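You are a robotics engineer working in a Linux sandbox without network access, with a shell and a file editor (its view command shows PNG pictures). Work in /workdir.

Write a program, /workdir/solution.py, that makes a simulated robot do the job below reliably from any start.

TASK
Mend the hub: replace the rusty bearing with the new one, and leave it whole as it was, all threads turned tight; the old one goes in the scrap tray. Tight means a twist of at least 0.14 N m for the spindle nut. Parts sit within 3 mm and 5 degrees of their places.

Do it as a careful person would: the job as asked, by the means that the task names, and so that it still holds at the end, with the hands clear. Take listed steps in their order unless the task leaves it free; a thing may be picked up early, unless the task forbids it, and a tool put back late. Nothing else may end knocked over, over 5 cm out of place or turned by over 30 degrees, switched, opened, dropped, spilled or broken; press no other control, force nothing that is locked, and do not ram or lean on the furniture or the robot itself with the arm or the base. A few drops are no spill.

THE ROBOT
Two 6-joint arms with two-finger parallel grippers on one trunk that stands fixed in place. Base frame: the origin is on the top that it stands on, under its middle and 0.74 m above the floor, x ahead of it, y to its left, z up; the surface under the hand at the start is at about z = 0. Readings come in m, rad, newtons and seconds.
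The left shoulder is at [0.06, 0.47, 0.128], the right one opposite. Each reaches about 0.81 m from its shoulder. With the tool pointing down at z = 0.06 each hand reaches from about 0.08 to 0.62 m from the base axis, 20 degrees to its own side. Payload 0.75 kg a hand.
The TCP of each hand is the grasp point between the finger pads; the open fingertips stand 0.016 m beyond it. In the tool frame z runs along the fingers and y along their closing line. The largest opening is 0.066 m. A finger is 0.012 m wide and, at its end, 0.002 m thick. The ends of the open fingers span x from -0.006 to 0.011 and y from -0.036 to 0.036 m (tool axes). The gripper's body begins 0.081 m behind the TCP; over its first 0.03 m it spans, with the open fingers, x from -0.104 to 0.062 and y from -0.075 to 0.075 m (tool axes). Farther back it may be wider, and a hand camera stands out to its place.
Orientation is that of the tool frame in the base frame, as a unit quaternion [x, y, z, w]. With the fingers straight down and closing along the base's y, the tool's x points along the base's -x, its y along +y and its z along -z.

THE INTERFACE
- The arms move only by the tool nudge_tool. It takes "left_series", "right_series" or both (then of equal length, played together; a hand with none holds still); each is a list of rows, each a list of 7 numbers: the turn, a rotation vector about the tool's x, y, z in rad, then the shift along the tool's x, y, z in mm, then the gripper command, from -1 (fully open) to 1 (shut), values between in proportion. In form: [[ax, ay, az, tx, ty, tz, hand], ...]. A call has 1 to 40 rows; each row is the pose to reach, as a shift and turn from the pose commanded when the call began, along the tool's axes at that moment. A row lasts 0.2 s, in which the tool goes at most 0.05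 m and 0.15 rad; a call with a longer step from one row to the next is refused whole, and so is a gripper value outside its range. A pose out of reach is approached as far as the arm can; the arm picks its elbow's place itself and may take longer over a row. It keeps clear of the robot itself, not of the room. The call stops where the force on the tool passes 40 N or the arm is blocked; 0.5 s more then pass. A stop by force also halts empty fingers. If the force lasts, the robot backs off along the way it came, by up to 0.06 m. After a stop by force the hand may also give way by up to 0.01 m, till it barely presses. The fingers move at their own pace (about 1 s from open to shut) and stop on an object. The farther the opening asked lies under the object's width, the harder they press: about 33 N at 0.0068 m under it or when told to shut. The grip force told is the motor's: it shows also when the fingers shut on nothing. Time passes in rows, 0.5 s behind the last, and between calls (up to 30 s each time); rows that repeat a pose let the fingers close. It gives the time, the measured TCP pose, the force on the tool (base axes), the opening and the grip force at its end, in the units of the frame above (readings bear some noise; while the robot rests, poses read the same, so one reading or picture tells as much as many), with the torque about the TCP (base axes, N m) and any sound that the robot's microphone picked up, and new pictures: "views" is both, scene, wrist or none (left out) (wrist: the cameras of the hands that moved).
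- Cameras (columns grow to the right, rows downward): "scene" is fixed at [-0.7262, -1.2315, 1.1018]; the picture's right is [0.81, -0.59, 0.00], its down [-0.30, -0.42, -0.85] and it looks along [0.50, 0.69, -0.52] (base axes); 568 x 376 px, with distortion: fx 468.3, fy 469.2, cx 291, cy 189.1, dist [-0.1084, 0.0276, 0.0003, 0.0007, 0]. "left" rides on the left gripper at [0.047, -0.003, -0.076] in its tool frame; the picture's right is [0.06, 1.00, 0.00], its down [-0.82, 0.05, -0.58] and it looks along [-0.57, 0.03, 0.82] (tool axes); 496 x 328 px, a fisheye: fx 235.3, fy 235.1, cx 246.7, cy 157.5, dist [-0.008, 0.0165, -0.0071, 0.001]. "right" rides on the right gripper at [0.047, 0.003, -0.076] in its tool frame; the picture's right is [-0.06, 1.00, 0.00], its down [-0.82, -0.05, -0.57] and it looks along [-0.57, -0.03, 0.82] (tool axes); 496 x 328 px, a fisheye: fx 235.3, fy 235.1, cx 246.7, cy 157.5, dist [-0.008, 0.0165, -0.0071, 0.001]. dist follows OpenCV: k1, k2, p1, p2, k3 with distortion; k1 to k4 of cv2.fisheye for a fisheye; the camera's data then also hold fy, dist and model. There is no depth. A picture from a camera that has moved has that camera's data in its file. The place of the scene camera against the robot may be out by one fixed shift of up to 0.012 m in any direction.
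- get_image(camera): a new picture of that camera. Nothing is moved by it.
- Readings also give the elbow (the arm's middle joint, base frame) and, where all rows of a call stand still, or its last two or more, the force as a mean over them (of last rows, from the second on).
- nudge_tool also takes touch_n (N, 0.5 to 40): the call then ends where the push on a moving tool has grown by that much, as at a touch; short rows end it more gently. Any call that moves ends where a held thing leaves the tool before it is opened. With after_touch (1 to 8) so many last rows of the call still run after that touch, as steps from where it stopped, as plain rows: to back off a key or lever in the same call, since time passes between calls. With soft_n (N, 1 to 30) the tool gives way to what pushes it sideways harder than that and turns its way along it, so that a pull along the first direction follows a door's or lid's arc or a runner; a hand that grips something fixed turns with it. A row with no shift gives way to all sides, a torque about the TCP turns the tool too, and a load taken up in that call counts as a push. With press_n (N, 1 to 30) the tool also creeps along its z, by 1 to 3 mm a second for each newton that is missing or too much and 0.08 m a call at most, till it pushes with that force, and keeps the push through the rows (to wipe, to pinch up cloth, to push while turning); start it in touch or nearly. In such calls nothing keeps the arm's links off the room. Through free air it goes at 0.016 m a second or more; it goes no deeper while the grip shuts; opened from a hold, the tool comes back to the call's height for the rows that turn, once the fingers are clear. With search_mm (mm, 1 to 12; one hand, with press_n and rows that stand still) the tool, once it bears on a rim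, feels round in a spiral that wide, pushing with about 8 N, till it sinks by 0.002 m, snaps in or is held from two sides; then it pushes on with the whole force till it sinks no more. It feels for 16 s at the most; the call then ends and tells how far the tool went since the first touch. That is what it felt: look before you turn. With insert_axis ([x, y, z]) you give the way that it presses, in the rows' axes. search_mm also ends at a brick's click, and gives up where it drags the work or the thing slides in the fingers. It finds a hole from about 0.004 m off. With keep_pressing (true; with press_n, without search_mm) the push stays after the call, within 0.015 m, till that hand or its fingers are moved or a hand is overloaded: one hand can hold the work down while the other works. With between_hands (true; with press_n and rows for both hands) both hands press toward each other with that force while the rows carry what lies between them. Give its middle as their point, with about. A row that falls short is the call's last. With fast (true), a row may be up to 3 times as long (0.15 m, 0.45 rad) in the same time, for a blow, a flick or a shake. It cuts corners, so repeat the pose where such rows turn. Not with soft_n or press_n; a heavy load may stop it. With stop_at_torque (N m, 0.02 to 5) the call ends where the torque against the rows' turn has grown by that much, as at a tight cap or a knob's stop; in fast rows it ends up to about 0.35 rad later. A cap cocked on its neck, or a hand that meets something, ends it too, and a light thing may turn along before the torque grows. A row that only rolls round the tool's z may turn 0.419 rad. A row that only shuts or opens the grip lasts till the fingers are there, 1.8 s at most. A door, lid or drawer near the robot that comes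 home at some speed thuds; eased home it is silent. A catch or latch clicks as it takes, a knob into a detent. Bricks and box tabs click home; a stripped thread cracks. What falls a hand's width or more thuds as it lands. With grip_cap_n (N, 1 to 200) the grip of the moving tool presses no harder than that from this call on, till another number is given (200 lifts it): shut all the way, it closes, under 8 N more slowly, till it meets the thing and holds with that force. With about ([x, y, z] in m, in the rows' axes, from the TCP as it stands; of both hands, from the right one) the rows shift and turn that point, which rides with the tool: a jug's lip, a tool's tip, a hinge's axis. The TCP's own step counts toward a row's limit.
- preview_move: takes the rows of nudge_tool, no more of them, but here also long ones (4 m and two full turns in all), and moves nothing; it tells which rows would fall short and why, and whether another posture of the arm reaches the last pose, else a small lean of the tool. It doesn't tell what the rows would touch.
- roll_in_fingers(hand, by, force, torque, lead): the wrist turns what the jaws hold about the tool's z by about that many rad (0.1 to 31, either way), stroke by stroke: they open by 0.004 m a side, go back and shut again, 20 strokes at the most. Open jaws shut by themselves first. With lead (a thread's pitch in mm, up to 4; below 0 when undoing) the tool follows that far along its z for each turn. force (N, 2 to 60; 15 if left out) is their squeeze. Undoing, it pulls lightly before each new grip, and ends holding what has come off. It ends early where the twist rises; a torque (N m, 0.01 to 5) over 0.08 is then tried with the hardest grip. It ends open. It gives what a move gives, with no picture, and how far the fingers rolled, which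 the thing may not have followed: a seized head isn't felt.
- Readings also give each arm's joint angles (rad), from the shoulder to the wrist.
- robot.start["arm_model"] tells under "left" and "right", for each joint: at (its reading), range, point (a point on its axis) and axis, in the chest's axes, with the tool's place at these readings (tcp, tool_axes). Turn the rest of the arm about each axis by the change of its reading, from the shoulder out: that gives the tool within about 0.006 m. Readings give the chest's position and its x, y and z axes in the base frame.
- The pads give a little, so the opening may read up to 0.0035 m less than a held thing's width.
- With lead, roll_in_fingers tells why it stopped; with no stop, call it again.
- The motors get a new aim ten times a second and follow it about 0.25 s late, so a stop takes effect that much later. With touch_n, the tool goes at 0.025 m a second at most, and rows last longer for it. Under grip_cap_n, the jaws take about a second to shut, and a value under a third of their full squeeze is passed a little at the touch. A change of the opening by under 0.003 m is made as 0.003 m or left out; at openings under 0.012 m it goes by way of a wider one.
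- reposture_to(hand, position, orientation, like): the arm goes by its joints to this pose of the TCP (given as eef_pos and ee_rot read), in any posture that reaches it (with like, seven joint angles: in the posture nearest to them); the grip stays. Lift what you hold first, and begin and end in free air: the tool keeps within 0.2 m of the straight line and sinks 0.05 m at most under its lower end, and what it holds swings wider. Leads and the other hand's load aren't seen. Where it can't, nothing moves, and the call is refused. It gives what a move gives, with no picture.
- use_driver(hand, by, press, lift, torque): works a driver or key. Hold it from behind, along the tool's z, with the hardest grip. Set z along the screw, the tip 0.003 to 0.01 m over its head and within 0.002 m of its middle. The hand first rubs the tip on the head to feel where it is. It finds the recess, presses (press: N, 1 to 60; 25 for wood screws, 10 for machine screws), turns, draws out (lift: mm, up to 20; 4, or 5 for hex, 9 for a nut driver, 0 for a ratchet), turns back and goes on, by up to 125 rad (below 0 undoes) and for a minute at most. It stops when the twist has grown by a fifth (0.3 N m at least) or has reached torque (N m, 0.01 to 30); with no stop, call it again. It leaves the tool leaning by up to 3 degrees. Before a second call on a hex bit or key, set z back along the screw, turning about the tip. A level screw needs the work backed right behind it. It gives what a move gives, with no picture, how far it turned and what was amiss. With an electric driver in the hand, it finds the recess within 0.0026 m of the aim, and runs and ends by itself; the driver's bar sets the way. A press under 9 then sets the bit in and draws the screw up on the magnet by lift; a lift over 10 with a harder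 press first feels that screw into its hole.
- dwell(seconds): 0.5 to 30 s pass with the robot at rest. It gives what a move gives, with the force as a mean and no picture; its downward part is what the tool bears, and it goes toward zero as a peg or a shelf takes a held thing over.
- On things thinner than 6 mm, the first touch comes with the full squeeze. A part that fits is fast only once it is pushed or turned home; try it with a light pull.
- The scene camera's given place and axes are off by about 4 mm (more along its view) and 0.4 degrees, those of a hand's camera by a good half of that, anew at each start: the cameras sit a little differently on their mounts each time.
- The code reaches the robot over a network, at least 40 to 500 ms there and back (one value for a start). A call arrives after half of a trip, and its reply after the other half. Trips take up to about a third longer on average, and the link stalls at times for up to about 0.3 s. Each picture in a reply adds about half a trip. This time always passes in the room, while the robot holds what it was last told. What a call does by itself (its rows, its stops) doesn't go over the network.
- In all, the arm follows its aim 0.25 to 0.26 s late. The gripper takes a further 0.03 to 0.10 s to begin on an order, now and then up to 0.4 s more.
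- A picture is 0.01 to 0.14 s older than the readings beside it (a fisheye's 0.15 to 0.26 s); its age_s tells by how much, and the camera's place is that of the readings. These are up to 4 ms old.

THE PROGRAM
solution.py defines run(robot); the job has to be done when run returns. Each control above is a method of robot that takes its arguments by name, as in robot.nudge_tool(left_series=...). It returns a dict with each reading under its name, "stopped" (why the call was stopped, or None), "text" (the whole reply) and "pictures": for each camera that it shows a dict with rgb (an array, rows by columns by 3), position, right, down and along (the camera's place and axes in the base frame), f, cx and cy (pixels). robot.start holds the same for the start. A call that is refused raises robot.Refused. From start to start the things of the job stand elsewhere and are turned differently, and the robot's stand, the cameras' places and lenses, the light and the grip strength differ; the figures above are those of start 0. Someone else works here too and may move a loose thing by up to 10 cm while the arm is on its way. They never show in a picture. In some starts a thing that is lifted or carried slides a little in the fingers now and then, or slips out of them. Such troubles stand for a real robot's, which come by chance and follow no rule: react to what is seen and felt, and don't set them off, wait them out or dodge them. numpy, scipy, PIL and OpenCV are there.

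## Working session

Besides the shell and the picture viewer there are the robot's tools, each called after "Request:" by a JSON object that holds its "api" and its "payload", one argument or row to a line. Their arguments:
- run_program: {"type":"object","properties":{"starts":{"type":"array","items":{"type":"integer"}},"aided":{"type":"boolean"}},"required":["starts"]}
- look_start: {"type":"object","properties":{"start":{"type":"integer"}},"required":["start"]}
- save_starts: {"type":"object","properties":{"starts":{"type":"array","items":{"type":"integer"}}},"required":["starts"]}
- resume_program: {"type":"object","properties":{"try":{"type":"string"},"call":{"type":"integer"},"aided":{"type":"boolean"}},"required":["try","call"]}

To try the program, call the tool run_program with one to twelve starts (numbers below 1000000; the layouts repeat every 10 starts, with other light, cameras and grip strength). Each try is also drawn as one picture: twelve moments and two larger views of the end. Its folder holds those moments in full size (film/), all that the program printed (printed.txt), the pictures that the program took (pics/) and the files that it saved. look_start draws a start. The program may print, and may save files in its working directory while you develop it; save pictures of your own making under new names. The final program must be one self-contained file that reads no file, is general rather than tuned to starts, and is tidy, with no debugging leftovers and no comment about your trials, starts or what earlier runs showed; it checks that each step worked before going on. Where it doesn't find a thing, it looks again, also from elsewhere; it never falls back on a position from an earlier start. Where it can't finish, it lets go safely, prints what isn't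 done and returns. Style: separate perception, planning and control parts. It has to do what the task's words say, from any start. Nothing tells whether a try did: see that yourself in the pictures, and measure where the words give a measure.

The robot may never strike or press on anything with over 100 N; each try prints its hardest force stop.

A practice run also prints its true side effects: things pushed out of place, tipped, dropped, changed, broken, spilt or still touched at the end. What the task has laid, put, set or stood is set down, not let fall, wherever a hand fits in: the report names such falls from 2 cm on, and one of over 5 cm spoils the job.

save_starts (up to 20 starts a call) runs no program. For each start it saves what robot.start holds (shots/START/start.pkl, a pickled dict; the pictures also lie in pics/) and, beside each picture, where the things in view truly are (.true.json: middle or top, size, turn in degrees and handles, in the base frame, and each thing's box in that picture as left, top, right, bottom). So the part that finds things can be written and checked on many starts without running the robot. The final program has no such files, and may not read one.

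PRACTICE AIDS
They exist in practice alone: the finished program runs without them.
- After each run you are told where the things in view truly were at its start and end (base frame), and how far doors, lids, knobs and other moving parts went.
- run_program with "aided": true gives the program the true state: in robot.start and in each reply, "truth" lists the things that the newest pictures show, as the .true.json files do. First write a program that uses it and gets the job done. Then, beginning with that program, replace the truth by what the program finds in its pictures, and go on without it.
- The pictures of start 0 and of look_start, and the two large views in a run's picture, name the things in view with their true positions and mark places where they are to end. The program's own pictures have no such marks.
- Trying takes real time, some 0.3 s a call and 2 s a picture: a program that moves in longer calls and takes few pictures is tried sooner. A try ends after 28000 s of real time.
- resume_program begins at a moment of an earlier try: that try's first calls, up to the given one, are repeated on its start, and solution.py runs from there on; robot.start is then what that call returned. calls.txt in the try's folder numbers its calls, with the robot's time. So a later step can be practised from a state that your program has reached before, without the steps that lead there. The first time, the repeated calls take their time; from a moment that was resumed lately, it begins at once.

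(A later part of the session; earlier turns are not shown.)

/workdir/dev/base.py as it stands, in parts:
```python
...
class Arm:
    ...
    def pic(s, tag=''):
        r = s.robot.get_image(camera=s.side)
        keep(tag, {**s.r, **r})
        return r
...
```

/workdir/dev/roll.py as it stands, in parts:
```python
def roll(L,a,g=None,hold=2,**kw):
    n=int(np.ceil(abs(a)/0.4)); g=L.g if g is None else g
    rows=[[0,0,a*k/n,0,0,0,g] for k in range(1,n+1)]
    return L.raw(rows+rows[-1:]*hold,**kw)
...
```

View /workdir/tmp/m.png

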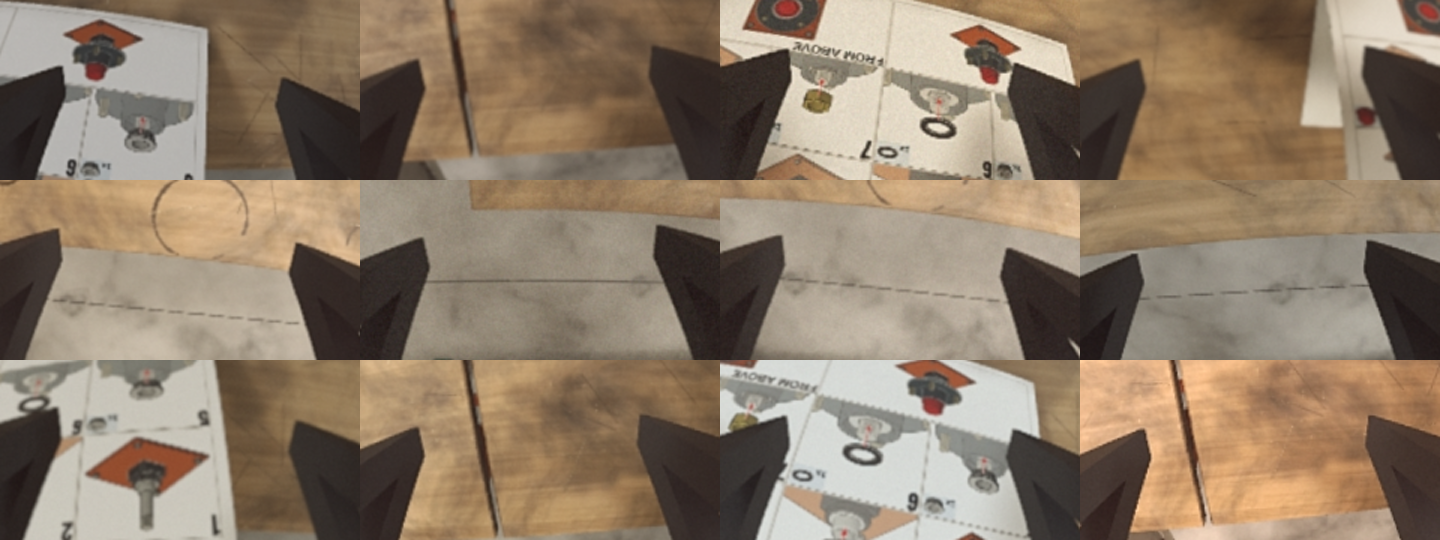

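```bash
cd /workdir; ls runs/008_start0/pics/*.png runs/029_start0/pics/*.png | tr '\n' ' '; python3 - <<'EOF'
import cv2,numpy as np,glob
def cr(f,x,y,w=190,h=170,S=2.5):
    im=cv2.imread(f)[y:y+h,x:x+w]; im=(255*(im/255.)**0.6).astype(np.uint8)
    return cv2.resize(im,None,fx=S,fy=S,interpolation=cv2.INTER_CUBIC)
f29=sorted(glob.glob('runs/029_start0/pics/*left.png'))
L=[cr('runs/012_start0/pics/180_left.png',140,0),cr('runs/025_start0/pics/317_left.png',165,0),cr('runs/025_start0/pics/326_left.png',145,0),
cr(f29[-4],150,0),cr(f29[-3],150,30),cr('runs/025_start0/pics/349_left.png',170,60)]
cv2.imwrite('tmp/m.png',np.vstack([np.hstack(L[:3]),np.hstack(L[3:])]))
EOF
```

```text
runs/008_start0/pics/000_left.png runs/008_start0/pics/000_right.png runs/008_start0/pics/000_scene.png runs/008_start0/pics/031_left.png runs/008_start0/pics/041_left.png runs/008_start0/pics/044_left.png runs/008_start0/pics/052_left.png runs/008_start0/pics/053_right.png runs/029_start0/pics/259_left.png runs/029_start0/pics/271_left.png runs/029_start0/pics/276_left.png runs/029_start0/pics/282_left.png runs/029_start0/pics/287_left.png runs/029_start0/pics/291_left.png runs/029_start0/pics/299_left.png runs/029_start0/pics/313_left.png runs/029_start0/pics/328_left.png 
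```

View /workdir/tmp/m.png

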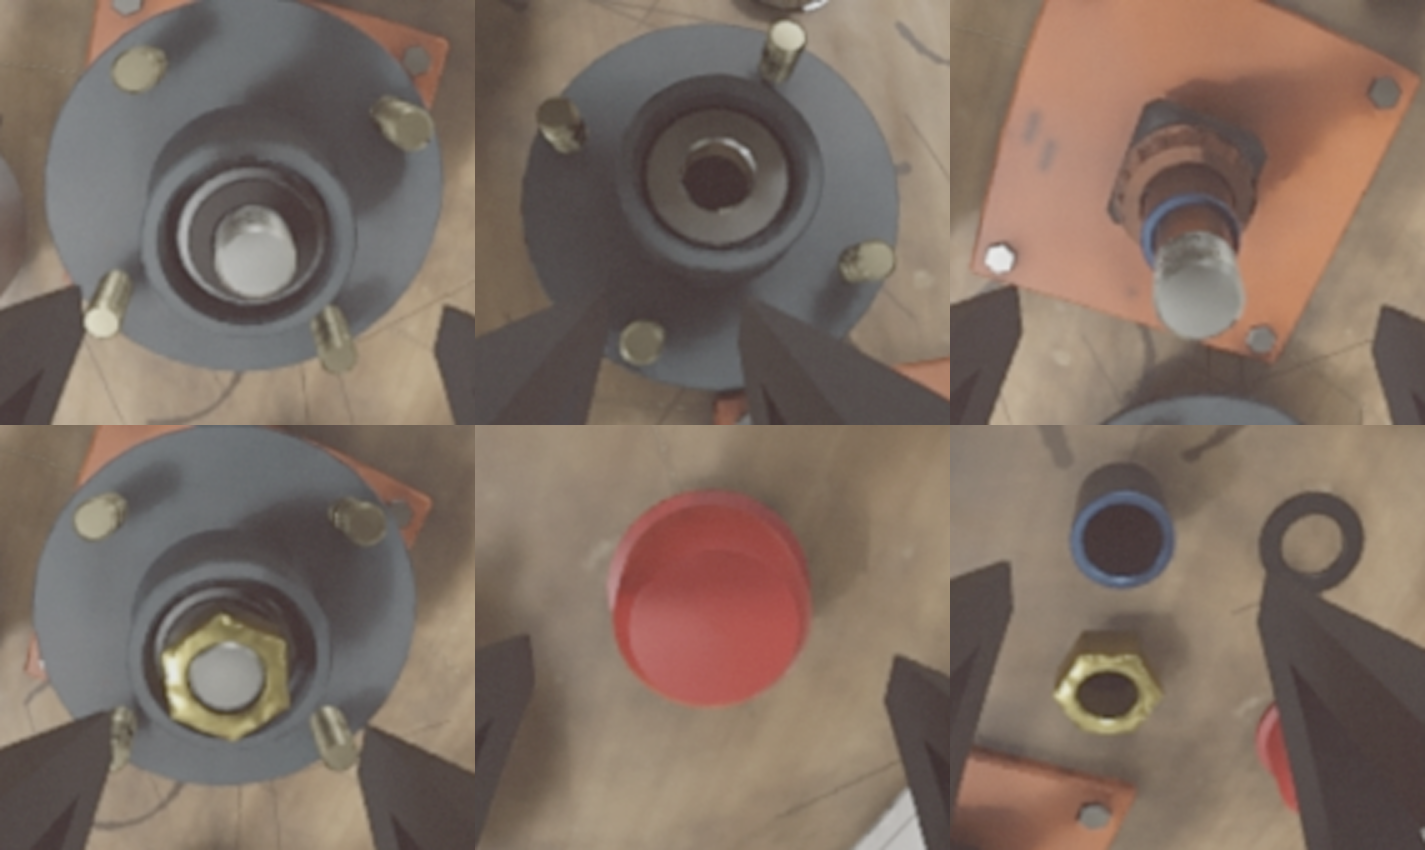

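```bash
mkdir -p /workdir/src; cd /workdir; cat > src/00_head.py <<'EOF'
"""Replace the rusty inner bearing of a trailer hub with two arms.

The file has four parts: geometry, perception, planning and control; the job
at the end strings them together. Lengths are in metres, angles in radians.
"""
from dataclasses import dataclass, field, replace

import cv2
import numpy as np
from scipy.spatial.transform import Rotation

UP = np.array([0.0, 0.0, 1.0])


# ---------------------------------------------------------------- geometry

def turn(vector):
    """The matrix of a rotation vector."""
    return cv2.Rodrigues(np.array(vector, float))[0]


def turn_vector(matrix):
    """The rotation vector of a matrix."""
    return Rotation.from_matrix(matrix).as_rotvec()


def turn_between(a, b):
    """The shortest rotation that takes unit vector a to unit vector b."""
    axis = np.cross(a, b)
    return turn(axis * np.arctan2(norm(axis), a @ b) / max(norm(axis), 1e-12))


def norm(vector):
    return float(np.linalg.norm(vector))


def wrap(angle, period=2 * np.pi):
    return (angle + period / 2) % period - period / 2


def heading(angle):
    return np.array([np.cos(angle), np.sin(angle), 0.0])


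def at_height(point, z):
    return np.array([point[0], point[1], z])


def hand_axes(yaw, lean=0.0):
    """Fingers down with the camera behind the heading yaw, leaning camera-up by lean."""
    return turn(yaw * UP) @ turn([0.0, np.pi + lean, 0.0])


@dataclass
class Pose:
    """Where a thing is: the middle of its foot, its axes, and how well it was seen."""
    place: np.ndarray
    axes: np.ndarray = field(default_factory=lambda: np.eye(3))
    score: float = 0.0

    def apply(self, points):
        return np.asarray(points) @ self.axes.T + self.place

    def along(self, height):
        return self.place + height * self.axes[:, 2]

    @property
    def yaw(self):
        return float(np.arctan2(self.axes[1, 0], self.axes[0, 0]))

    @property
    def tilt(self):
        return float(np.arccos(np.clip(self.axes[2, 2], -1, 1)))
EOF
cat > src/10_view.py <<'EOF'


# -------------------------------------------------------------- perception

def sample(image, pixels):
    """Bilinear values of an image at an array of (column, row) places."""
    flat = np.asarray(pixels, np.float32).reshape(-1, 2)
    rows = np.resize(flat, (-(-len(flat) // 1024), 1024, 2))
    values = cv2.remap(image, rows, None, cv2.INTER_LINEAR)
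    values = values.reshape(rows.shape[0] * 1024, -1)[:len(flat)]
    return values.reshape(np.shape(pixels)[:-1] + image.shape[2:])


class View:
    """One picture with its camera, its edges and its colours."""

    def __init__(self, picture, camera=None):
        axes = np.array([picture["right"], picture["down"], picture["along"]], float).T
        self.camera = camera or Pose(np.array(picture["position"], float),
                                     Rotation.from_matrix(axes).as_matrix())
        self.focal = np.array([picture["f"], picture.get("fy", picture["f"])])
        self.middle = np.array([picture["cx"], picture["cy"]])
        self.lens = np.array(picture["dist"], float)
        self.fisheye = picture["model"] == "fisheye"
        rgb = cv2.GaussianBlur(np.asarray(picture["rgb"], np.float32), (0, 0), 0.8)
        self.bright = rgb.mean(axis=2)
        logs = np.log(cv2.GaussianBlur(rgb, (0, 0), 0.8) + 6)
        self.chroma = logs[..., :2] - logs[..., 1:]
        lit = (rgb.max(axis=2) > 6).astype(np.uint8)
        self.usable = cv2.erode(lit, np.ones((5, 5))).astype(np.float32)
        self.usable[[0, 1, -2, -1]] = self.usable[:, [0, 1, -2, -1]] = 0
        self._find_edges(rgb)

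    def _find_edges(self, rgb):
        dx, dy = (cv2.Scharr(rgb, -1, *order) / 32 for order in ((1, 0), (0, 1)))
        xx, xy, yy = ((a * b).mean(axis=2) for a, b in ((dx, dx), (dx, dy), (dy, dy)))
        self.tensor = np.dstack([xx + yy, xx - yy, 2 * xy])
        grain = np.percentile(np.sqrt(xx + yy)[self.usable > 0], 30)
        self.faint = 1.5 * grain + 0.012 * cv2.GaussianBlur(self.bright, (0, 0), 3) + 0.3
        self.edges = self.tensor[..., 1:] / (xx + yy + self.faint ** 2)[..., None]

    def _distort(self, radius):
        k = self.lens if self.fisheye else [*self.lens[:2], 0, 0]
        square = radius * radius
        return 1 + square * (k[0] + square * (k[1] + square * (k[2] + square * k[3])))

    def project(self, points):
        local = (points - self.camera.place) @ self.camera.axes
        side = np.hypot(local[..., 0], local[..., 1]) + 1e-12
        angle = np.minimum(np.arctan2(side, local[..., 2]), 1.45)
        radius = angle if self.fisheye else np.tan(angle)
        scale = radius * self._distort(radius) / side
        return local[..., :2] * scale[..., None] * self.focal + self.middle

    def rays(self, pixels):
        offset = (np.asarray(pixels, float) - self.middle) / self.focal
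        seen = np.linalg.norm(offset, axis=-1, keepdims=True) + 1e-12
        radius = seen
        for _ in range(8):
            radius = seen / self._distort(radius)
        angle = radius if self.fisheye else np.arctan(radius)
        local = np.concatenate([offset / seen * np.sin(angle), np.cos(angle)], axis=-1)
        return local @ self.camera.axes.T

    def on_level(self, pixels, z):
        rays = self.rays(pixels)
        reach = (z - self.camera.place[2]) / np.minimum(rays[..., 2:], -1e-3)
        return self.camera.place + rays * reach

    def hide(self, outline):
        """Leave out the part of the picture that a closed outline in space covers."""
        steps = np.linspace(0, 1, 8, endpoint=False)[:, None, None]
        dense = outline + steps * (np.roll(outline, -1, axis=0) - outline)
        pixels = np.round(self.project(dense.transpose(1, 0, 2).reshape(-1, 3))).astype(np.int32)
        cv2.fillPoly(self.usable, [pixels], 0)
        cv2.polylines(self.usable, [pixels], True, 0, 4)


@dataclass
class Shape:
    """The edges of a thing as points with tangents, and the tubes that hide them."""
    points: np.ndarray
    tangents: np.ndarray
    tubes: tuple = ()
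    period: float = 0.0

    @staticmethod
    def of(*outlines, tubes=(), period=0.0):
        return Shape(*(np.vstack(part) for part in zip(*outlines)), tuple(tubes), period)

    def visible(self, eye):
        """Which edge points an eye sees; tubes are (inner, outer, foot, top) round z."""
        seen = np.ones(len(self.points), bool)
        start, rise = self.points[:, :2], np.maximum(eye[2] - self.points[:, 2], 1e-4)
        slope = (eye[:2] - start) / rise[:, None]
        nearest = -(start * slope).sum(axis=1) / ((slope * slope).sum(axis=1) + 1e-12)
        for inner, outer, foot, top in self.tubes:
            low, high = np.maximum(foot - self.points[:, 2], 0), top - self.points[:, 2]
            low, high = low + 0.0005, high - 0.0002
            radii = [np.linalg.norm(start + slope * t[:, None], axis=1)
                     for t in (np.clip(nearest, low, high), low, high)]
            seen &= ~((high > low) & (radii[0] < outer) & (np.maximum(*radii[1:]) > inner))
        return seen


def circle(radius, z, middle=(0.0, 0.0), count=None):
    count = count or int(np.clip(2400 * radius, 14, 110))
    angle = np.linspace(0, 2 * np.pi, count, endpoint=False)
    x, y = np.cos(angle), np.sin(angle)
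    return (np.column_stack([middle[0] + radius * x, middle[1] + radius * y, np.full(count, z)]),
            np.column_stack([-y, x, np.zeros(count)]))


def line(start, end, count):
    start, end = np.array(start, float), np.array(end, float)
    steps = (np.arange(count)[:, None] + 0.5) / count
    return start + steps * (end - start), np.tile((end - start) / norm(end - start), (count, 1))


def polygon(sides, radius, z, count, phase=0.0):
    corners = [radius * heading(phase + 2 * np.pi * k / sides) + z * UP for k in range(sides + 1)]
    return [line(a, b, count) for a, b in zip(corners, corners[1:])]


def outline_in(view, shape, pose):
    """The visible edge points of a shape: in space, in the picture, and their normals there."""
    seen = shape.visible((view.camera.place - pose.place) @ pose.axes)
    points = pose.apply(shape.points[seen])
    pixels = view.project(points)
    along = view.project(points + 1e-4 * shape.tangents[seen] @ pose.axes.T) - pixels
    along /= np.linalg.norm(along, axis=1, keepdims=True) + 1e-12
    return points, pixels, np.column_stack([-along[:, 1], along[:, 0]])


def doubled(normals):
    return np.column_stack([normals[:, 0] ** 2 - normals[:, 1] ** 2, 2 * normals[:, 0] * normals[:, 1]])


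def match_shifts(view, shape, pose, shifts):
    """How well the shape lies on the picture's edges after each of the shifts."""
    points, _, normals = outline_in(view, shape, pose)
    pixels = view.project(points + shifts[:, None])
    usable = sample(view.usable, pixels)
    agreement = (sample(view.edges, pixels) * doubled(normals)).sum(axis=2)
    return (agreement * usable).sum(axis=1) / (0.7 * usable.sum(axis=1) + 0.3 * len(points) + 1e-9)


def nearest_edges(view, pixels, normals, reach):
    """For each point, the offset of the best edge along its normal, and that edge's weight."""
    offsets = np.arange(-reach - 0.5, reach + 0.75, 0.5)
    tensor = sample(view.tensor, pixels[:, None] + offsets[:, None] * normals[:, None])
    agreement = (tensor[..., 1:] * doubled(normals)[:, None]).sum(axis=2)
    strength = np.sqrt(np.maximum(agreement, 0))
    before, here, after = strength[:, :-2], strength[:, 1:-1], strength[:, 2:]
    clear = (here ** 2 / (tensor[:, 1:-1, 0] + sample(view.faint, pixels)[:, None] ** 2 + 1e-9))
    merit = clear * (here >= before) * (here > after)
    best = np.argmax(merit * here ** 0.3 * np.exp(-0.7 * (offsets[1:-1] / reach) ** 2), axis=1)
    pick = np.arange(len(pixels)), best
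    bend = np.minimum(before[pick] - 2 * here[pick] + after[pick], -1e-6)
    offset = offsets[1:-1][best] + np.clip(0.25 * (before[pick] - after[pick]) / bend, -0.3, 0.3)
    return offset, merit[pick] * (sample(view.usable, pixels) > 0.99)


def refine(view, shape, pose, spread, prior=None):
    """Pull a pose onto the nearest edges; spread is the doubt in its shift and turn."""
    prior = prior or pose
    stiffness = 1 / np.maximum(spread, 1e-7) ** 2
    for reach in (3.0, 2.5, 2.0, 1.5, 1.5, 1.5):
        points, pixels, normals = outline_in(view, shape, pose)
        offset, weight = nearest_edges(view, pixels, normals, reach)
        slopes = np.column_stack([((view.project(points + 1e-5 * axis) - pixels) * normals).sum(axis=1)
                                  for axis in np.eye(3)]) / 1e-5
        jacobian = np.hstack([slopes, np.cross(points - pose.place, slopes)])
        drift = np.r_[pose.place - prior.place, turn_vector(pose.axes @ prior.axes.T)]
        step = np.zeros(6)
        for _ in range(3):
            trust = 0.5 * weight / (1 + ((offset - jacobian @ step) / (0.35 * reach)) ** 2) ** 2
            step = np.linalg.solve((jacobian.T * trust) @ jacobian + np.diag(stiffness),
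                                   jacobian.T @ (trust * offset) - stiffness * drift)
        pose = Pose(pose.place + step[:3], turn(step[3:]) @ pose.axes)
    _, pixels, normals = outline_in(view, shape, pose)
    offset, weight = nearest_edges(view, pixels, normals, 2.0)
    usable = sample(view.usable, pixels) > 0.99
    support = (weight * np.exp(-0.5 * (offset / 0.8) ** 2)).sum()
    return replace(pose, score=float(support / (0.8 * usable.sum() + 0.2 * len(usable) + 1e-9)))


def search(view, shape, guess, radius, depth, count=4):
    """The best rough poses within radius of a guess and within depth of its height."""
    sight = guess.apply(shape.points.mean(axis=0)) - view.camera.place
    pitch = max(1.6 * norm(sight) / view.focal[0], radius / 32)
    across = np.arange(-np.ceil(radius / pitch), np.ceil(radius / pitch) + 1) * pitch
    grid = np.stack(np.meshgrid(across, across, [0.0]), axis=-1).reshape(len(across), -1, 3)
    size = np.linalg.norm(shape.points[:, :2], axis=1).max()
    rise = min(pitch * abs(sight[2]) / size, 0.006)
    found = []
    for z in np.arange(-np.floor(depth / rise), np.floor(depth / rise) + 1) * rise:
        shifts = grid + sight * z / sight[2]
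        scores = match_shifts(view, shape, guess, shifts.reshape(-1, 3)).reshape(grid.shape[:2])
        peaks = scores >= cv2.dilate(scores, np.ones((5, 5)))
        found += zip(scores[peaks], shifts[peaks])
    found.sort(key=lambda entry: -entry[0])
    return [Pose(guess.place + shift, guess.axes, score) for score, shift in found[:count]]


def best_spin(view, shape, pose):
    """The pose turned about its own axis so that studs, flats or corners match best."""
    poses = [replace(pose, axes=pose.axes @ turn(angle * UP))
             for angle in np.arange(-shape.period / 2, shape.period / 2, 0.025)]
    return max(poses, key=lambda spun: match_shifts(view, shape, spun, np.zeros((1, 3)))[0])
EOF
cat > dev/vlib.py <<'EOF'
import sys,json,glob,pickle,os
for f in sorted(glob.glob('/workdir/src/[01]*.py')): exec(open(f).read())
np.set_printoptions(precision=4, suppress=True, linewidth=200)
def loadpic(f):
    d=json.load(open(f[:-4]+'.json')); d['rgb']=cv2.imread(f)[:,:,::-1].copy(); return d
def draw(pic,view,items,S=3,gamma=0.7,box=None,txt=''):
    im=(255*(pic['rgb'][:,:,::-1]/255.)**gamma).astype(np.uint8).copy()
    im[view.usable<0.5]=im[view.usable<0.5]*0.7+np.array([50,0,0])
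    im=cv2.resize(im,None,fx=S,fy=S,interpolation=cv2.INTER_CUBIC); allp=[]
    for shape,pose in items:
        _,px,n=outline_in(view,shape,pose); off,w=nearest_edges(view,px,n,2.); allp.append(px)
        for u,o,ww in zip(px,off,w):
            if np.abs(u).max()<3000: cv2.circle(im,tuple(int(round((v+.5)*S-.5)) for v in u),1,(0,255,0) if ww>0.3 and abs(o)<0.9 else (0,0,255),-1 if S>2 else 0)
    if box is not None:
        c=(np.vstack(allp).min(0)+np.vstack(allp).max(0))/2; h,w_=pic['rgb'].shape[:2]
        x=int(np.clip(c[0]-box/2,0,w_-box)); y=int(np.clip(c[1]-box/2,0,h-box)); im=im[int(y*S):int(y*S)+int(box*S),int(x*S):int(x*S)+int(box*S)].copy()
    cv2.putText(im,txt,(3,14),0,0.45,(0,255,255),1)
    return im
def sheet(ims,cols,out='/workdir/tmp/m.png'):
    h=max(i.shape[0] for i in ims); w=max(i.shape[1] for i in ims)
    ims=[cv2.copyMakeBorder(i,0,h-i.shape[0],0,w-i.shape[1],0) for i in ims]
    while len(ims)%cols: ims.append(ims[0]*0)
    cv2.imwrite(out,np.vstack([np.hstack(ims[i:i+cols]) for i in range(0,len(ims),cols)]))
def shapefit(make,theta,obs,spread,iters=6,fixed=(),sig=0.003):
    """obs: list of [view,pose]; fits shared shape parameters and the poses."""
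    from scipy.optimize import least_squares
    names=[k for k in theta if k not in fixed]; th0=dict(theta); priors=[p for v,p in obs]
    for it in range(iters):
        sh=make(**theta); data=[]
        for v,p in obs:
            seen=sh.visible((v.camera.place-p.place)@p.axes); _,px,n=outline_in(v,sh,p); off,w=nearest_edges(v,px,n,3. if it<2 else 2. if it<4 else 1.5)
            data.append((seen,px+off[:,None]*n,n,np.sqrt(w)))
        def res(x):
            s=make(**{**theta,**{k:theta[k]+x[i]*1e-3 for i,k in enumerate(names)}}); out=[[(theta[k]+x[i]*1e-3-th0[k])/sig for i,k in enumerate(names)]]
            for j,((v,p),(seen,tg,n,w)) in enumerate(zip(obs,data)):
                d=x[len(names)+6*j:][:6]*[1e-3,1e-3,1e-3,1e-2,1e-2,1e-2]; q=Pose(p.place+d[:3],turn(d[3:])@p.axes)
                out+=[w*((v.project(q.apply(s.points[seen]))-tg)*n).sum(1), np.r_[q.place-priors[j].place,turn_vector(q.axes@priors[j].axes.T)]/spread*0.5]
            return np.concatenate(out)
        x=least_squares(res,np.zeros(len(names)+6*len(obs)),loss='soft_l1',f_scale=0.5,max_nfev=8,diff_step=None).x
        theta={**theta,**{k:theta[k]+x[i]*1e-3 for i,k in enumerate(names)}}
        for j,o in enumerate(obs):
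            d=x[len(names)+6*j:][:6]*[1e-3,1e-3,1e-3,1e-2,1e-2,1e-2]; o[1]=Pose(o[1].place+d[:3],turn(d[3:])@o[1].axes)
    print({k:round(v,4) for k,v in theta.items()})
    return theta
EOF
cat > tmp/f1.py <<'EOF'
exec(open('/workdir/dev/vlib.py').read())
def fingers(xa,xb,zt,yo,xo,xi,w=0.066):
    out=[]
    for s in(-1,1):
        y=s*w/2
        out+=[line([xa,y,zt],[xb,y,zt],8),line([xb,y,zt],[xi,y,zt-0.03],14),line([xa,y+s*0.001,zt],[xo,y+s*yo,zt-0.03],16)]
    return Shape.of(*out)
obs=[];pics=[]
th=dict(xa=.006,xb=-.006,zt=.016,yo=.012,xo=.012,xi=-.012)
for s in range(10):
    S=pickle.load(open(f'/workdir/shots/{s}/start.pkl','rb'))
    for side in('left','right'):
        v=View(S['pictures'][side]); R=Rotation.from_quat(S[side+'_ee_rot']).as_matrix(); p=np.array(S[side+'_eef_pos'])
        v.camera=Pose(R.T@(v.camera.place-p),R.T@v.camera.axes); obs.append([v,Pose(np.zeros(3))]); pics.append(S['pictures'][side])
sheet([draw(pics[i],obs[i][0],[(fingers(**th),obs[i][1])],S=1.5)[100:400,150:600] for i in range(6)],3)
EOF
python3 tmp/f1.py
```

```text
(no output)
```

View /workdir/tmp/m.png

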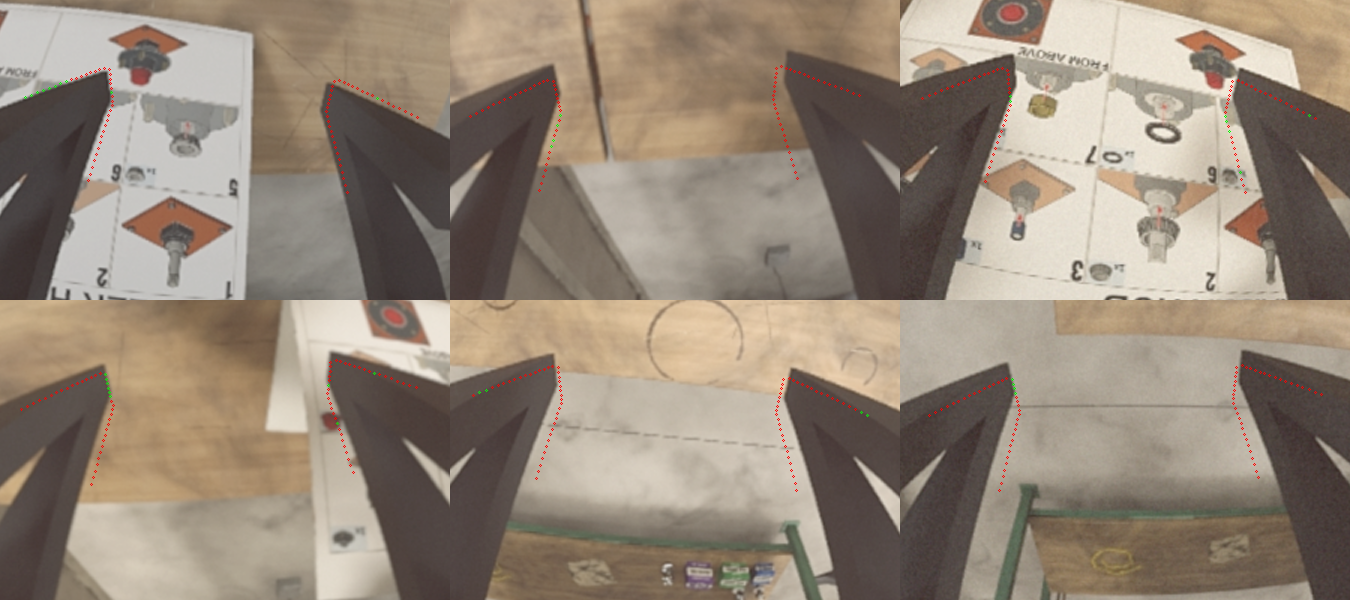

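```bash
cd /workdir; cat > tmp/f1.py <<'EOF'
exec(open('/workdir/dev/vlib.py').read())
def fingers(xa,xb,zt,yo,xo,xi,yi,ya,dy,w=0.066):
    out=[]
    for s in(-1,1):
        y=s*(w/2+dy)
        out+=[line([xa,y,zt],[xb,y,zt],8),line([xb,y,zt-0.002],[xi,y+s*yi,zt-0.025],12),line([xa+ya,y+s*0.001,zt],[xo,y+s*yo,zt-0.025],16)]
    return Shape.of(*out)
obs=[];pics=[]
th=dict(xa=.006,xb=-.006,zt=.016,yo=.010,xo=.013,xi=-.011,yi=0.002,ya=0,dy=0)
for s in range(10):
    S=pickle.load(open(f'/workdir/shots/{s}/start.pkl','rb'))
    for side in('left','right'):
        v=View(S['pictures'][side]); R=Rotation.from_quat(S[side+'_ee_rot']).as_matrix(); p=np.array(S[side+'_eef_pos'])
        v.camera=Pose(R.T@(v.camera.place-p),R.T@v.camera.axes); obs.append([v,Pose(np.zeros(3))]); pics.append(S['pictures'][side])
sp=np.array([.003]*3+[1e-4]*3)
for it in range(3):
    for o in obs: o[1]=search(o[0],fingers(**th),Pose(np.zeros(3)),0.005,0.004)[0]
    th=shapefit(fingers,th,obs,sp,fixed=('zt','xo','xi','dy'),iters=4)
    m=np.mean([o[1].place for o in obs],0); print('mean',m*1000,np.std([o[1].place for o in obs],0)*1000)
for o in obs:
    q=refine(o[0],fingers(**th),search(o[0],fingers(**th),Pose(np.zeros(3)),0.005,0.004)[0],sp); print((q.place*1000).round(1),round(q.score,2),((o[0].camera.place-q.place)*1000).round(1))
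sheet([draw(pics[i],obs[i][0],[(fingers(**th),obs[i][1])],S=1.5)[130:330,150:600] for i in range(6)],3)
EOF
python3 tmp/f1.py
```

```text
{'xa': np.float64(0.0071), 'xb': np.float64(-0.0022), 'zt': 0.016, 'yo': np.float64(0.0129), 'xo': 0.013, 'xi': -0.011, 'yi': np.float64(0.0026), 'ya': np.float64(0.0011), 'dy': 0}
mean [ 0.8375 -0.1345  0.3001] [2.4706 1.4629 2.0474]
{'xa': np.float64(0.0073), 'xb': np.float64(-0.0019), 'zt': 0.016, 'yo': np.float64(0.014), 'xo': 0.013, 'xi': -0.011, 'yi': np.float64(0.0027), 'ya': np.float64(0.0013), 'dy': 0}
mean [ 0.5572 -0.1343  0.3103] [2.4775 1.4648 2.0501]
{'xa': np.float64(0.0073), 'xb': np.float64(-0.0018), 'zt': 0.016, 'yo': np.float64(0.0142), 'xo': 0.013, 'xi': -0.011, 'yi': np.float64(0.0027), 'ya': np.float64(0.0013), 'dy': 0}
mean [ 0.4844 -0.1349  0.312 ] [2.4814 1.4644 2.0484]
[-4.8 -1.4  2.4] 0.95 [ 52.2  -1.8 -77.6]
[ 3.1  2.  -1.9] 0.94 [ 44.2   2.5 -74.1]
[0.8 1.7 1.8] 0.86 [ 46.7  -4.2 -76.8]
[-0.4 -0.2  1.5] 0.92 [ 45.8   3.8 -77.3]
[ 2.3  0.1 -3.1] 0.95 [ 44.4  -2.9 -72.2]
[ 2.9  0.3 -1.5] 0.96 [ 44.1   1.4 -74.1]
[-1.5 -0.8  1. ] 0.96 [ 48.2  -2.2 -76.5]
[-0.3 -1.3 -2.3] 0.97 [ 48.5   4.  -73.5]
[ 3.6  0.  -3. ] 0.86 [ 43.9  -2.9 -72.2]
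[-3.  -1.3  1.9] 0.95 [ 48.3   5.  -78. ]
[-1.3  0.6  0.4] 0.9 [ 48.   -3.8 -75.9]
[-0.5  1.5  0.9] 0.92 [ 48.8   2.5 -76.8]
[ 3.1 -2.8 -2.4] 0.89 [ 44.3  -0.7 -73. ]
[-0.1  0.6  0.8] 0.82 [ 47.6   4.  -76.6]
[2.3 0.8 0.7] 0.86 [ 45.5  -3.5 -75.9]
[2.7 2.1 1.9] 0.93 [ 44.1   2.5 -77.4]
[-0.5 -2.4  2.3] 0.91 [ 47.   -0.6 -77.6]
[ 4.  -0.9 -1.5] 0.94 [ 44.5   2.9 -74.2]
[ 0.8 -2.5  3.7] 0.82 [ 46.7  -0.4 -78.8]
[-4.   1.   2.1] 0.92 [ 49.7   3.4 -77.9]
```

View /workdir/tmp/m.png

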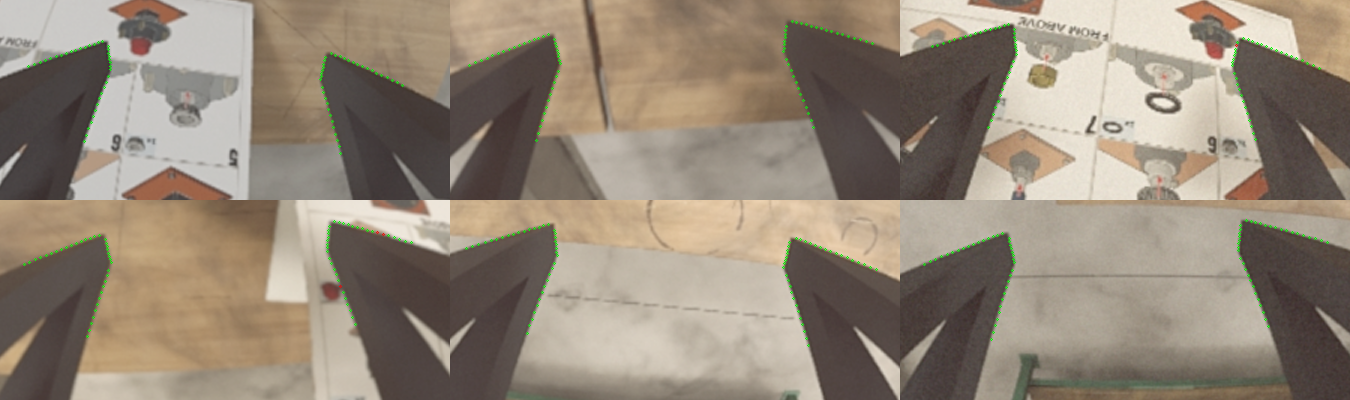

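```bash
cd /workdir; cat > src/11_hand.py <<'EOF'


FINGER_REACH = 0.016
FINGER_MIDDLE = 0.0025


def fingertip_shape(opening):
    """The outline of both fingertips in the tool frame."""
    lines = []
    for side in (-1, 1):
        y = side * opening / 2
        lines += [line([0.0076, y, 0.016], [-0.0015, y, 0.016], 8),
                  line([-0.0015, y, 0.014], [-0.0107, y + side * 0.0027, -0.009], 12),
                  line([0.0089, y + side * 0.001, 0.016], [0.0133, y + side * 0.0142, -0.009], 16)]
    return Shape.of(*lines)


def finger_outlines(opening):
    """Closed outlines in the tool frame that cover the fingers in a hand's picture."""
    outline = np.array([[0.008, 0.0, 0.016], [0.017, 0.025, -0.029], [0.024, 0.06, -0.035],
                        [0.0, 0.12, -0.07], [-0.06, 0.008, -0.085], [-0.0107, 0.0027, -0.009],
                        [-0.0015, 0.0, 0.016]]) + [0.0, opening / 2, 0.0]
    return outline, outline * [1, -1, 1]


def calibrate_mount(picture, mount, opening):
    """The camera's true place on the hand, from where it sees the fingertips."""
    view, shape = View(picture, mount), fingertip_shape(opening)
    origin, spread = Pose(np.zeros(3)), np.r_[[0.003] * 3, [0.0] * 3]
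    fits = [refine(view, shape, rough, spread, origin)
            for rough in search(view, shape, origin, 0.008, 0.007)]
    best = max(fits, key=lambda fit: fit.score)
    return Pose(mount.place - best.place, mount.axes, best.score)
EOF
cat >> dev/vlib.py <<'EOF'
_M={}
def toolpose(r,side): return Pose(np.array(r[side+'_eef_pos']),Rotation.from_quat(r[side+'_ee_rot']).as_matrix())
def mount0(side,start=0):
    if (side,start) not in _M:
        S=pickle.load(open(f'/workdir/shots/{start}/start.pkl','rb')); t=toolpose(S,side); c=View(S['pictures'][side]).camera
        nom=Pose(t.axes.T@(c.place-t.place),t.axes.T@c.axes); _M[side,start]=(nom,calibrate_mount(S['pictures'][side],nom,0.066))
    return _M[side,start]
def oldlog(run):
    """views of the first dev harness (start 0)"""
    out=[]
    for tag,r in pickle.load(open(f'/workdir/runs/{run}/log.pkl','rb')):
        for side,pic in r['pictures'].items():
            if side=='scene' : continue
            nom,m=mount0(side); c=View(pic).camera; Rt=c.axes@nom.axes.T; t=Pose(c.place-Rt@nom.place,Rt)
            v=View(pic,Pose(t.apply(m.place),t.axes@m.axes)); w=r.get(side+'_gripper_width',0.066)
            for o in finger_outlines(w): v.hide(t.apply(o))
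            v.tool=t; v.pic=pic; v.side=side; v.truth={x['name']:x for x in r.get('truth') or [] if 'centre' in x}; out.append(v)
            if len(r['pictures'])>1: break
    return out
EOF
cat > tmp/f2.py <<'EOF'
exec(open('/workdir/dev/vlib.py').read())
def hub(rf,zf,rb,ri,zt,rs,ps,zs,rb0,studs=True):
    o=[circle(rf,zf),circle(ri,zt),circle(rb,zt),circle(rb0,zf,count=40)]
    if studs: o+=[circle(rs,zs,ps*heading(np.pi/4+k*np.pi/2),count=16) for k in range(4)]
    return Shape.of(*o,tubes=[(ri,rb-0.0005,zf,zt)],period=np.pi/2)
th=dict(rf=.063,zf=.030,rb=.027,ri=.0225,zt=.072,rs=.006,ps=.05,zs=.058,rb0=.028)
V=oldlog('012_start0')[1:5]+oldlog('019_start0')[1:3]+oldlog('020_start0')[1:3]+oldlog('021_start0')[:2]+oldlog('025_start0')[4:5]+oldlog('018_start0')[:1]
obs=[]; sp=np.array([.01]*3+[.06,.06,.2])
for v in V:
    t=v.truth['four-stud hub']; g=Pose(np.array(t['centre'])-[0,0,.036]); sh=hub(**th)
    c=[refine(v,sh,best_spin(v,sh,refine(v,hub(**th,studs=False),q,sp)),sp) for q in search(v,hub(**th,studs=False),g,0.015,0.008)]
    q=max(c,key=lambda q:q.score); obs.append([v,q])
th=shapefit(hub,th,obs,sp,fixed=('rf','zt'))
for v,q in obs:
    q=refine(v,hub(**th),q,sp); print(v.side,v.tool.place,q.along(0.084),np.degrees(q.axes[:2,2]).round(1),round(np.degrees(q.yaw),1),round(q.score,2))
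sheet([draw(v.pic,v,[(hub(**th),q)],S=1.6,box=230) for v,q in obs],4)
EOF
python3 tmp/f2.py
```

```text
Traceback (most recent call last):
  File "/workdir/tmp/f2.py", line 13, in <module>
    th=shapefit(hub,th,obs,sp,fixed=('rf','zt'))
  File "<string>", line 39, in shapefit
  File "<string>", line 37, in res
IndexError: boolean index did not match indexed array along axis 0; size of axis is 330 but size of corresponding boolean axis is 332
```

View /workdir/tmp/m.png

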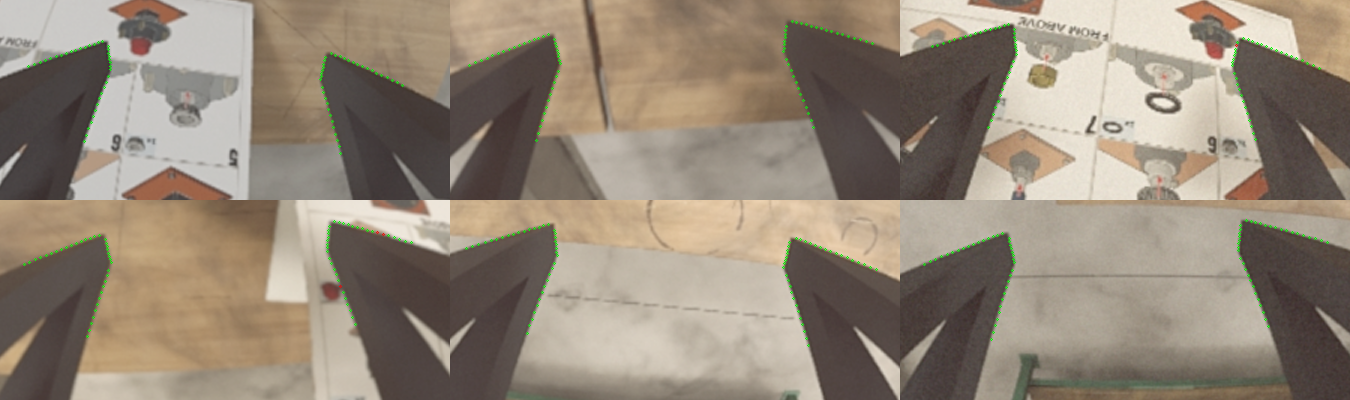

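```bash
cd /workdir; sed -i 's/o=\[circle(rf,zf),circle(ri,zt),circle(rb,zt),/o=[circle(rf,zf,count=110),circle(ri,zt,count=54),circle(rb,zt,count=54),/' tmp/f2.py; time python3 tmp/f2.py
```

```text
{'rf': 0.063, 'zf': np.float64(0.032), 'rb': np.float64(0.0265), 'ri': np.float64(0.0226), 'zt': 0.072, 'rs': np.float64(0.0051), 'ps': np.float64(0.051), 'zs': np.float64(0.0583), 'rb0': np.float64(0.0301)}
left [0.1365 0.0511 0.1706] [0.1335 0.0517 0.1234] [2.9 0.5] 0.5 0.64
left [0.1352 0.0194 0.1427] [0.135  0.0528 0.1246] [3.3 0.4] 1.0 0.55
left [0.1356 0.0508 0.1404] [0.1353 0.0522 0.1237] [2.9 0.4] 0.9 0.56
left [0.136  0.0511 0.1077] [0.137  0.0522 0.1239] [2.6 0.3] 2.0 0.5
left [0.1343 0.052  0.1614] [0.1341 0.0519 0.1234] [2.8 0.5] 0.6 0.61
left [0.1357 0.0505 0.1347] [0.1355 0.0522 0.1237] [2.8 0.4] 3.0 0.52
left [0.171  0.0949 0.1247] [0.141  0.0501 0.1288] [2.2 1.2] 1.6 0.56
right [ 0.1047 -0.0036  0.1251] [0.1402 0.0491 0.1163] [-1.4  2.5] 2.3 0.45
left [0.1765 0.091  0.0915] [0.1439 0.0524 0.1292] [2.6 2.5] 3.2 0.47
right [0.1049 0.0089 0.0915] [0.1385 0.0516 0.1171] [-1.   3.3] 2.9 0.44
left [ 0.2202 -0.0412  0.1321] [ 0.2006 -0.0884  0.0898] [3.  1.3] 12.5 0.58
left [0.1359 0.0505 0.135 ] [0.1358 0.0524 0.1238] [2.9 0.5] 0.9 0.56
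real	0m14.732s
user	0m17.850s
sys	0m0.319s
```

View /workdir/tmp/m.png

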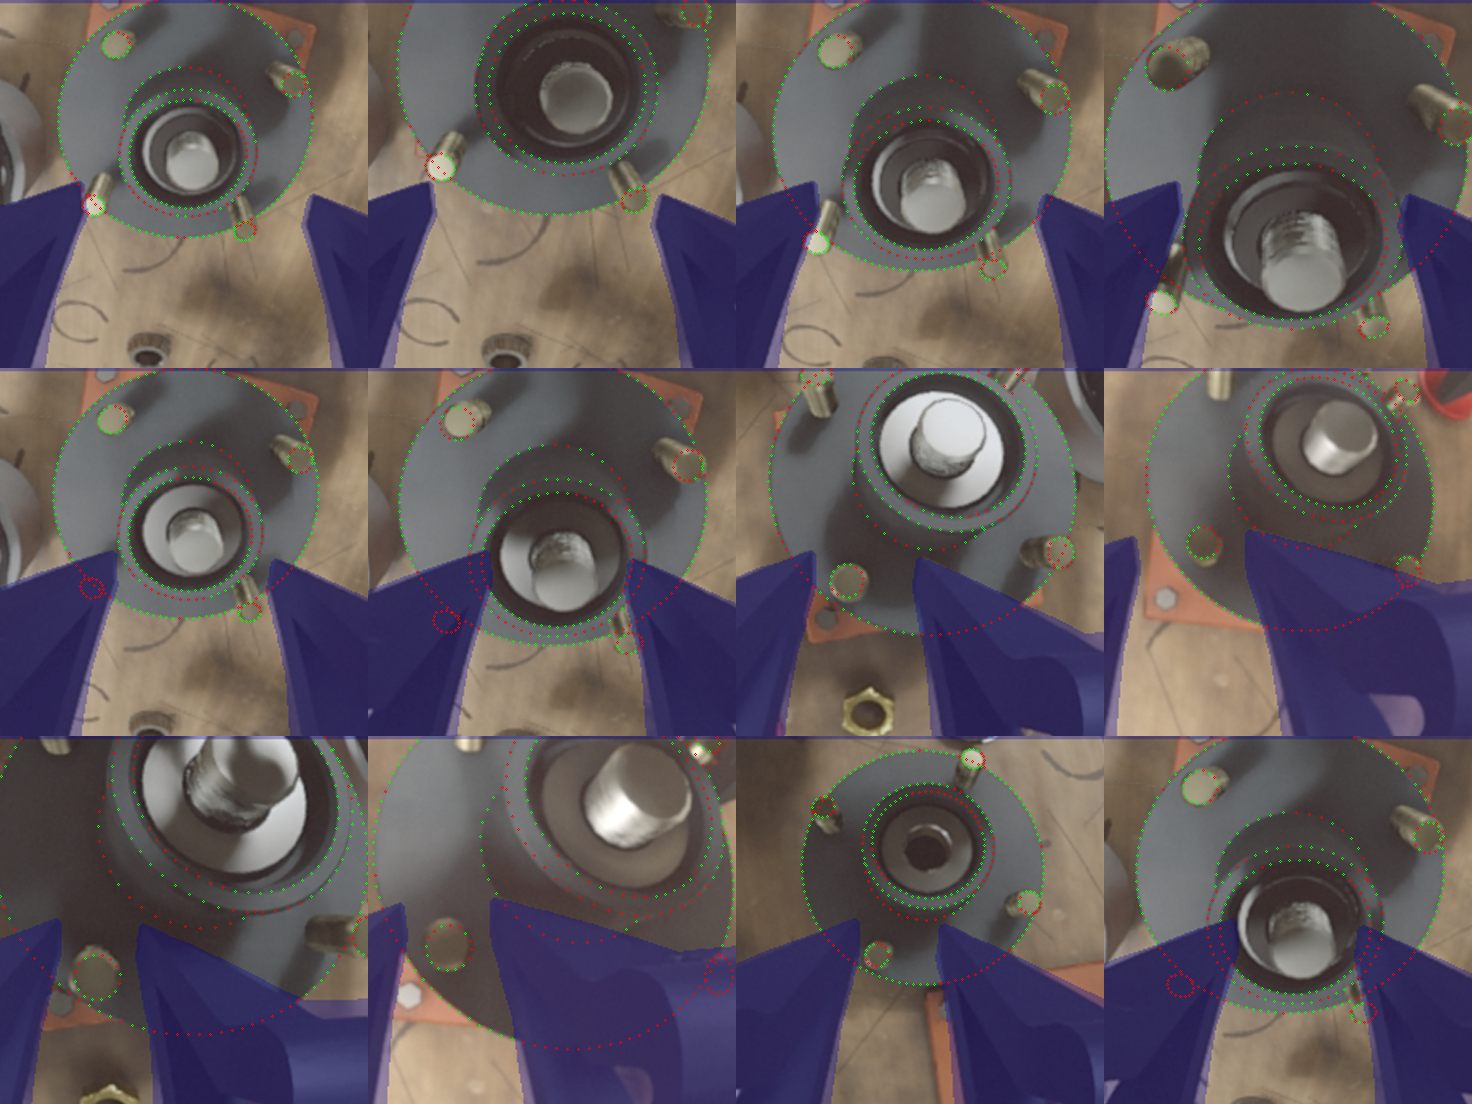

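```bash
cd /workdir; cat > tmp/f3.py <<'EOF'
exec(open('/workdir/dev/vlib.py').read())
TILT=turn_between(np.array([np.sin(.0506),np.sin(.0079),.9987]),UP)
def fix(v):
    t=v.tool; v.camera=Pose(t.place+TILT@(v.camera.place-t.place),TILT@v.camera.axes); v.tool=Pose(t.place,TILT@t.axes); return v
def plate(h,zp,pb,rbolt,zb,rt,zt,tip=True):
    o=polygon(4,h*2**.5,zp,30,np.pi/4)+[circle(rbolt,zb,pb*2**.5*heading(np.pi/4+k*np.pi/2),count=12) for k in range(4)]
    if tip: o+=[circle(rt,zt,count=40)]
    return Shape.of(*o,tubes=[(0,.022,0,.045),(0,.008,0,.12)],period=np.pi/2)
th=dict(h=.06,zp=.006,pb=.05,rbolt=.005,zb=.010,rt=.0085,zt=.124)
A=oldlog('025_start0'); B=oldlog('026_start0')
V=[fix(v) for v in [A[5],A[6],A[8],A[11],A[12],B[2],B[3],B[4]]]
obs=[]; sp=np.array([.003]*3+[.02,.02,.2])
for v in V:
    best=None
    for h in np.arange(.052,.07,.002):
        sh=plate(**{**th,'h':h,'pb':h-.01},tip=False); q=best_spin(v,sh,Pose(np.array([.1375,.0523,0]))); q=search(v,sh,q,0.004,0.0)[0]
        if best is None or q.score>best[0].score: best=(q,h)
    print(best[1],best[0].place,best[0].score,np.degrees(best[0].yaw)); obs.append([v,best[0]])
    hs=globals().setdefault('hs',[]); hs.append(best[1])
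th['h']=float(np.median(hs)); th['pb']=th['h']-.01
for o in obs: o[1]=Pose(np.array([.1375,.0523,0]),o[1].axes)
th=shapefit(plate,th,obs,np.array([.0005]*3+[.005,.005,.2]),iters=9)
for v,q in obs:
    q=refine(v,plate(**th),q,sp); print(v.side,v.tool.place,q.place,q.along(0.124),np.degrees(q.axes[:2,2]).round(1),round(np.degrees(q.yaw),1),round(q.score,2))
sheet([draw(v.pic,v,[(plate(**th),q)],S=1.4,box=260) for v,q in obs],4)
EOF
python3 tmp/f3.py
```

```text
0.068 [0.1375 0.0508 0.    ] 0.7175573270820248 2.2690180982929586
0.07 [0.1375 0.0523 0.    ] 0.5711017024106309 2.2690180982929586
0.068 [0.1375 0.0523 0.    ] 0.5903583466712404 2.2690180982929586
0.068 [0.1375 0.0523 0.    ] 0.6466031849787642 2.2690180982929586
0.07 [0.1385 0.0523 0.    ] 0.5718516677082622 2.2690180982929586
0.07 [0.1375 0.0523 0.    ] 0.46514392814494543 2.2690180982929586
0.068 [0.1375 0.0523 0.    ] 0.5603416860122207 2.2690180982929586
0.068 [0.1375 0.0508 0.    ] 0.5473623293090385 2.2690180982929586
{'h': np.float64(0.0692), 'zp': np.float64(0.0067), 'pb': np.float64(0.0572), 'rbolt': np.float64(0.0057), 'zb': np.float64(0.0129), 'rt': np.float64(0.008), 'zt': np.float64(0.1239)}
left [0.1368 0.0508 0.15  ] [ 0.1373  0.0518 -0.0004] [0.1379 0.0523 0.1236] [0.3 0.3] 1.6 0.67
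left [0.1358 0.051  0.0898] [ 0.1381  0.0529 -0.0003] [0.1382 0.0529 0.1237] [0. 0.] 2.5 0.67
left [0.137  0.0513 0.1196] [0.1375 0.0522 0.0001] [0.1378 0.0526 0.1241] [0.1 0.2] 2.2 0.57
left [0.1362 0.0513 0.13  ] [ 0.1374  0.0525 -0.0001] [0.138  0.0529 0.1239] [0.3 0.2] 2.2 0.65
left [0.1361 0.0509 0.062 ] [0.1387 0.0532 0.0009] [0.1375 0.0551 0.1249] [-0.6  0.9] 2.5 0.57
left [0.1383 0.0522 0.1049] [0.1377 0.0526 0.0002] [0.1379 0.053  0.1242] [0.1 0.2] 2.4 0.53
left [0.1376 0.0512 0.1408] [ 0.1372  0.0521 -0.0002] [0.1382 0.0518 0.1238] [ 0.5 -0.1] 2.1 0.49
left [0.1376 0.0507 0.1428] [ 0.1371  0.0518 -0.    ] [0.1381 0.0517 0.1239] [ 0.5 -0.1] 1.7 0.52
```

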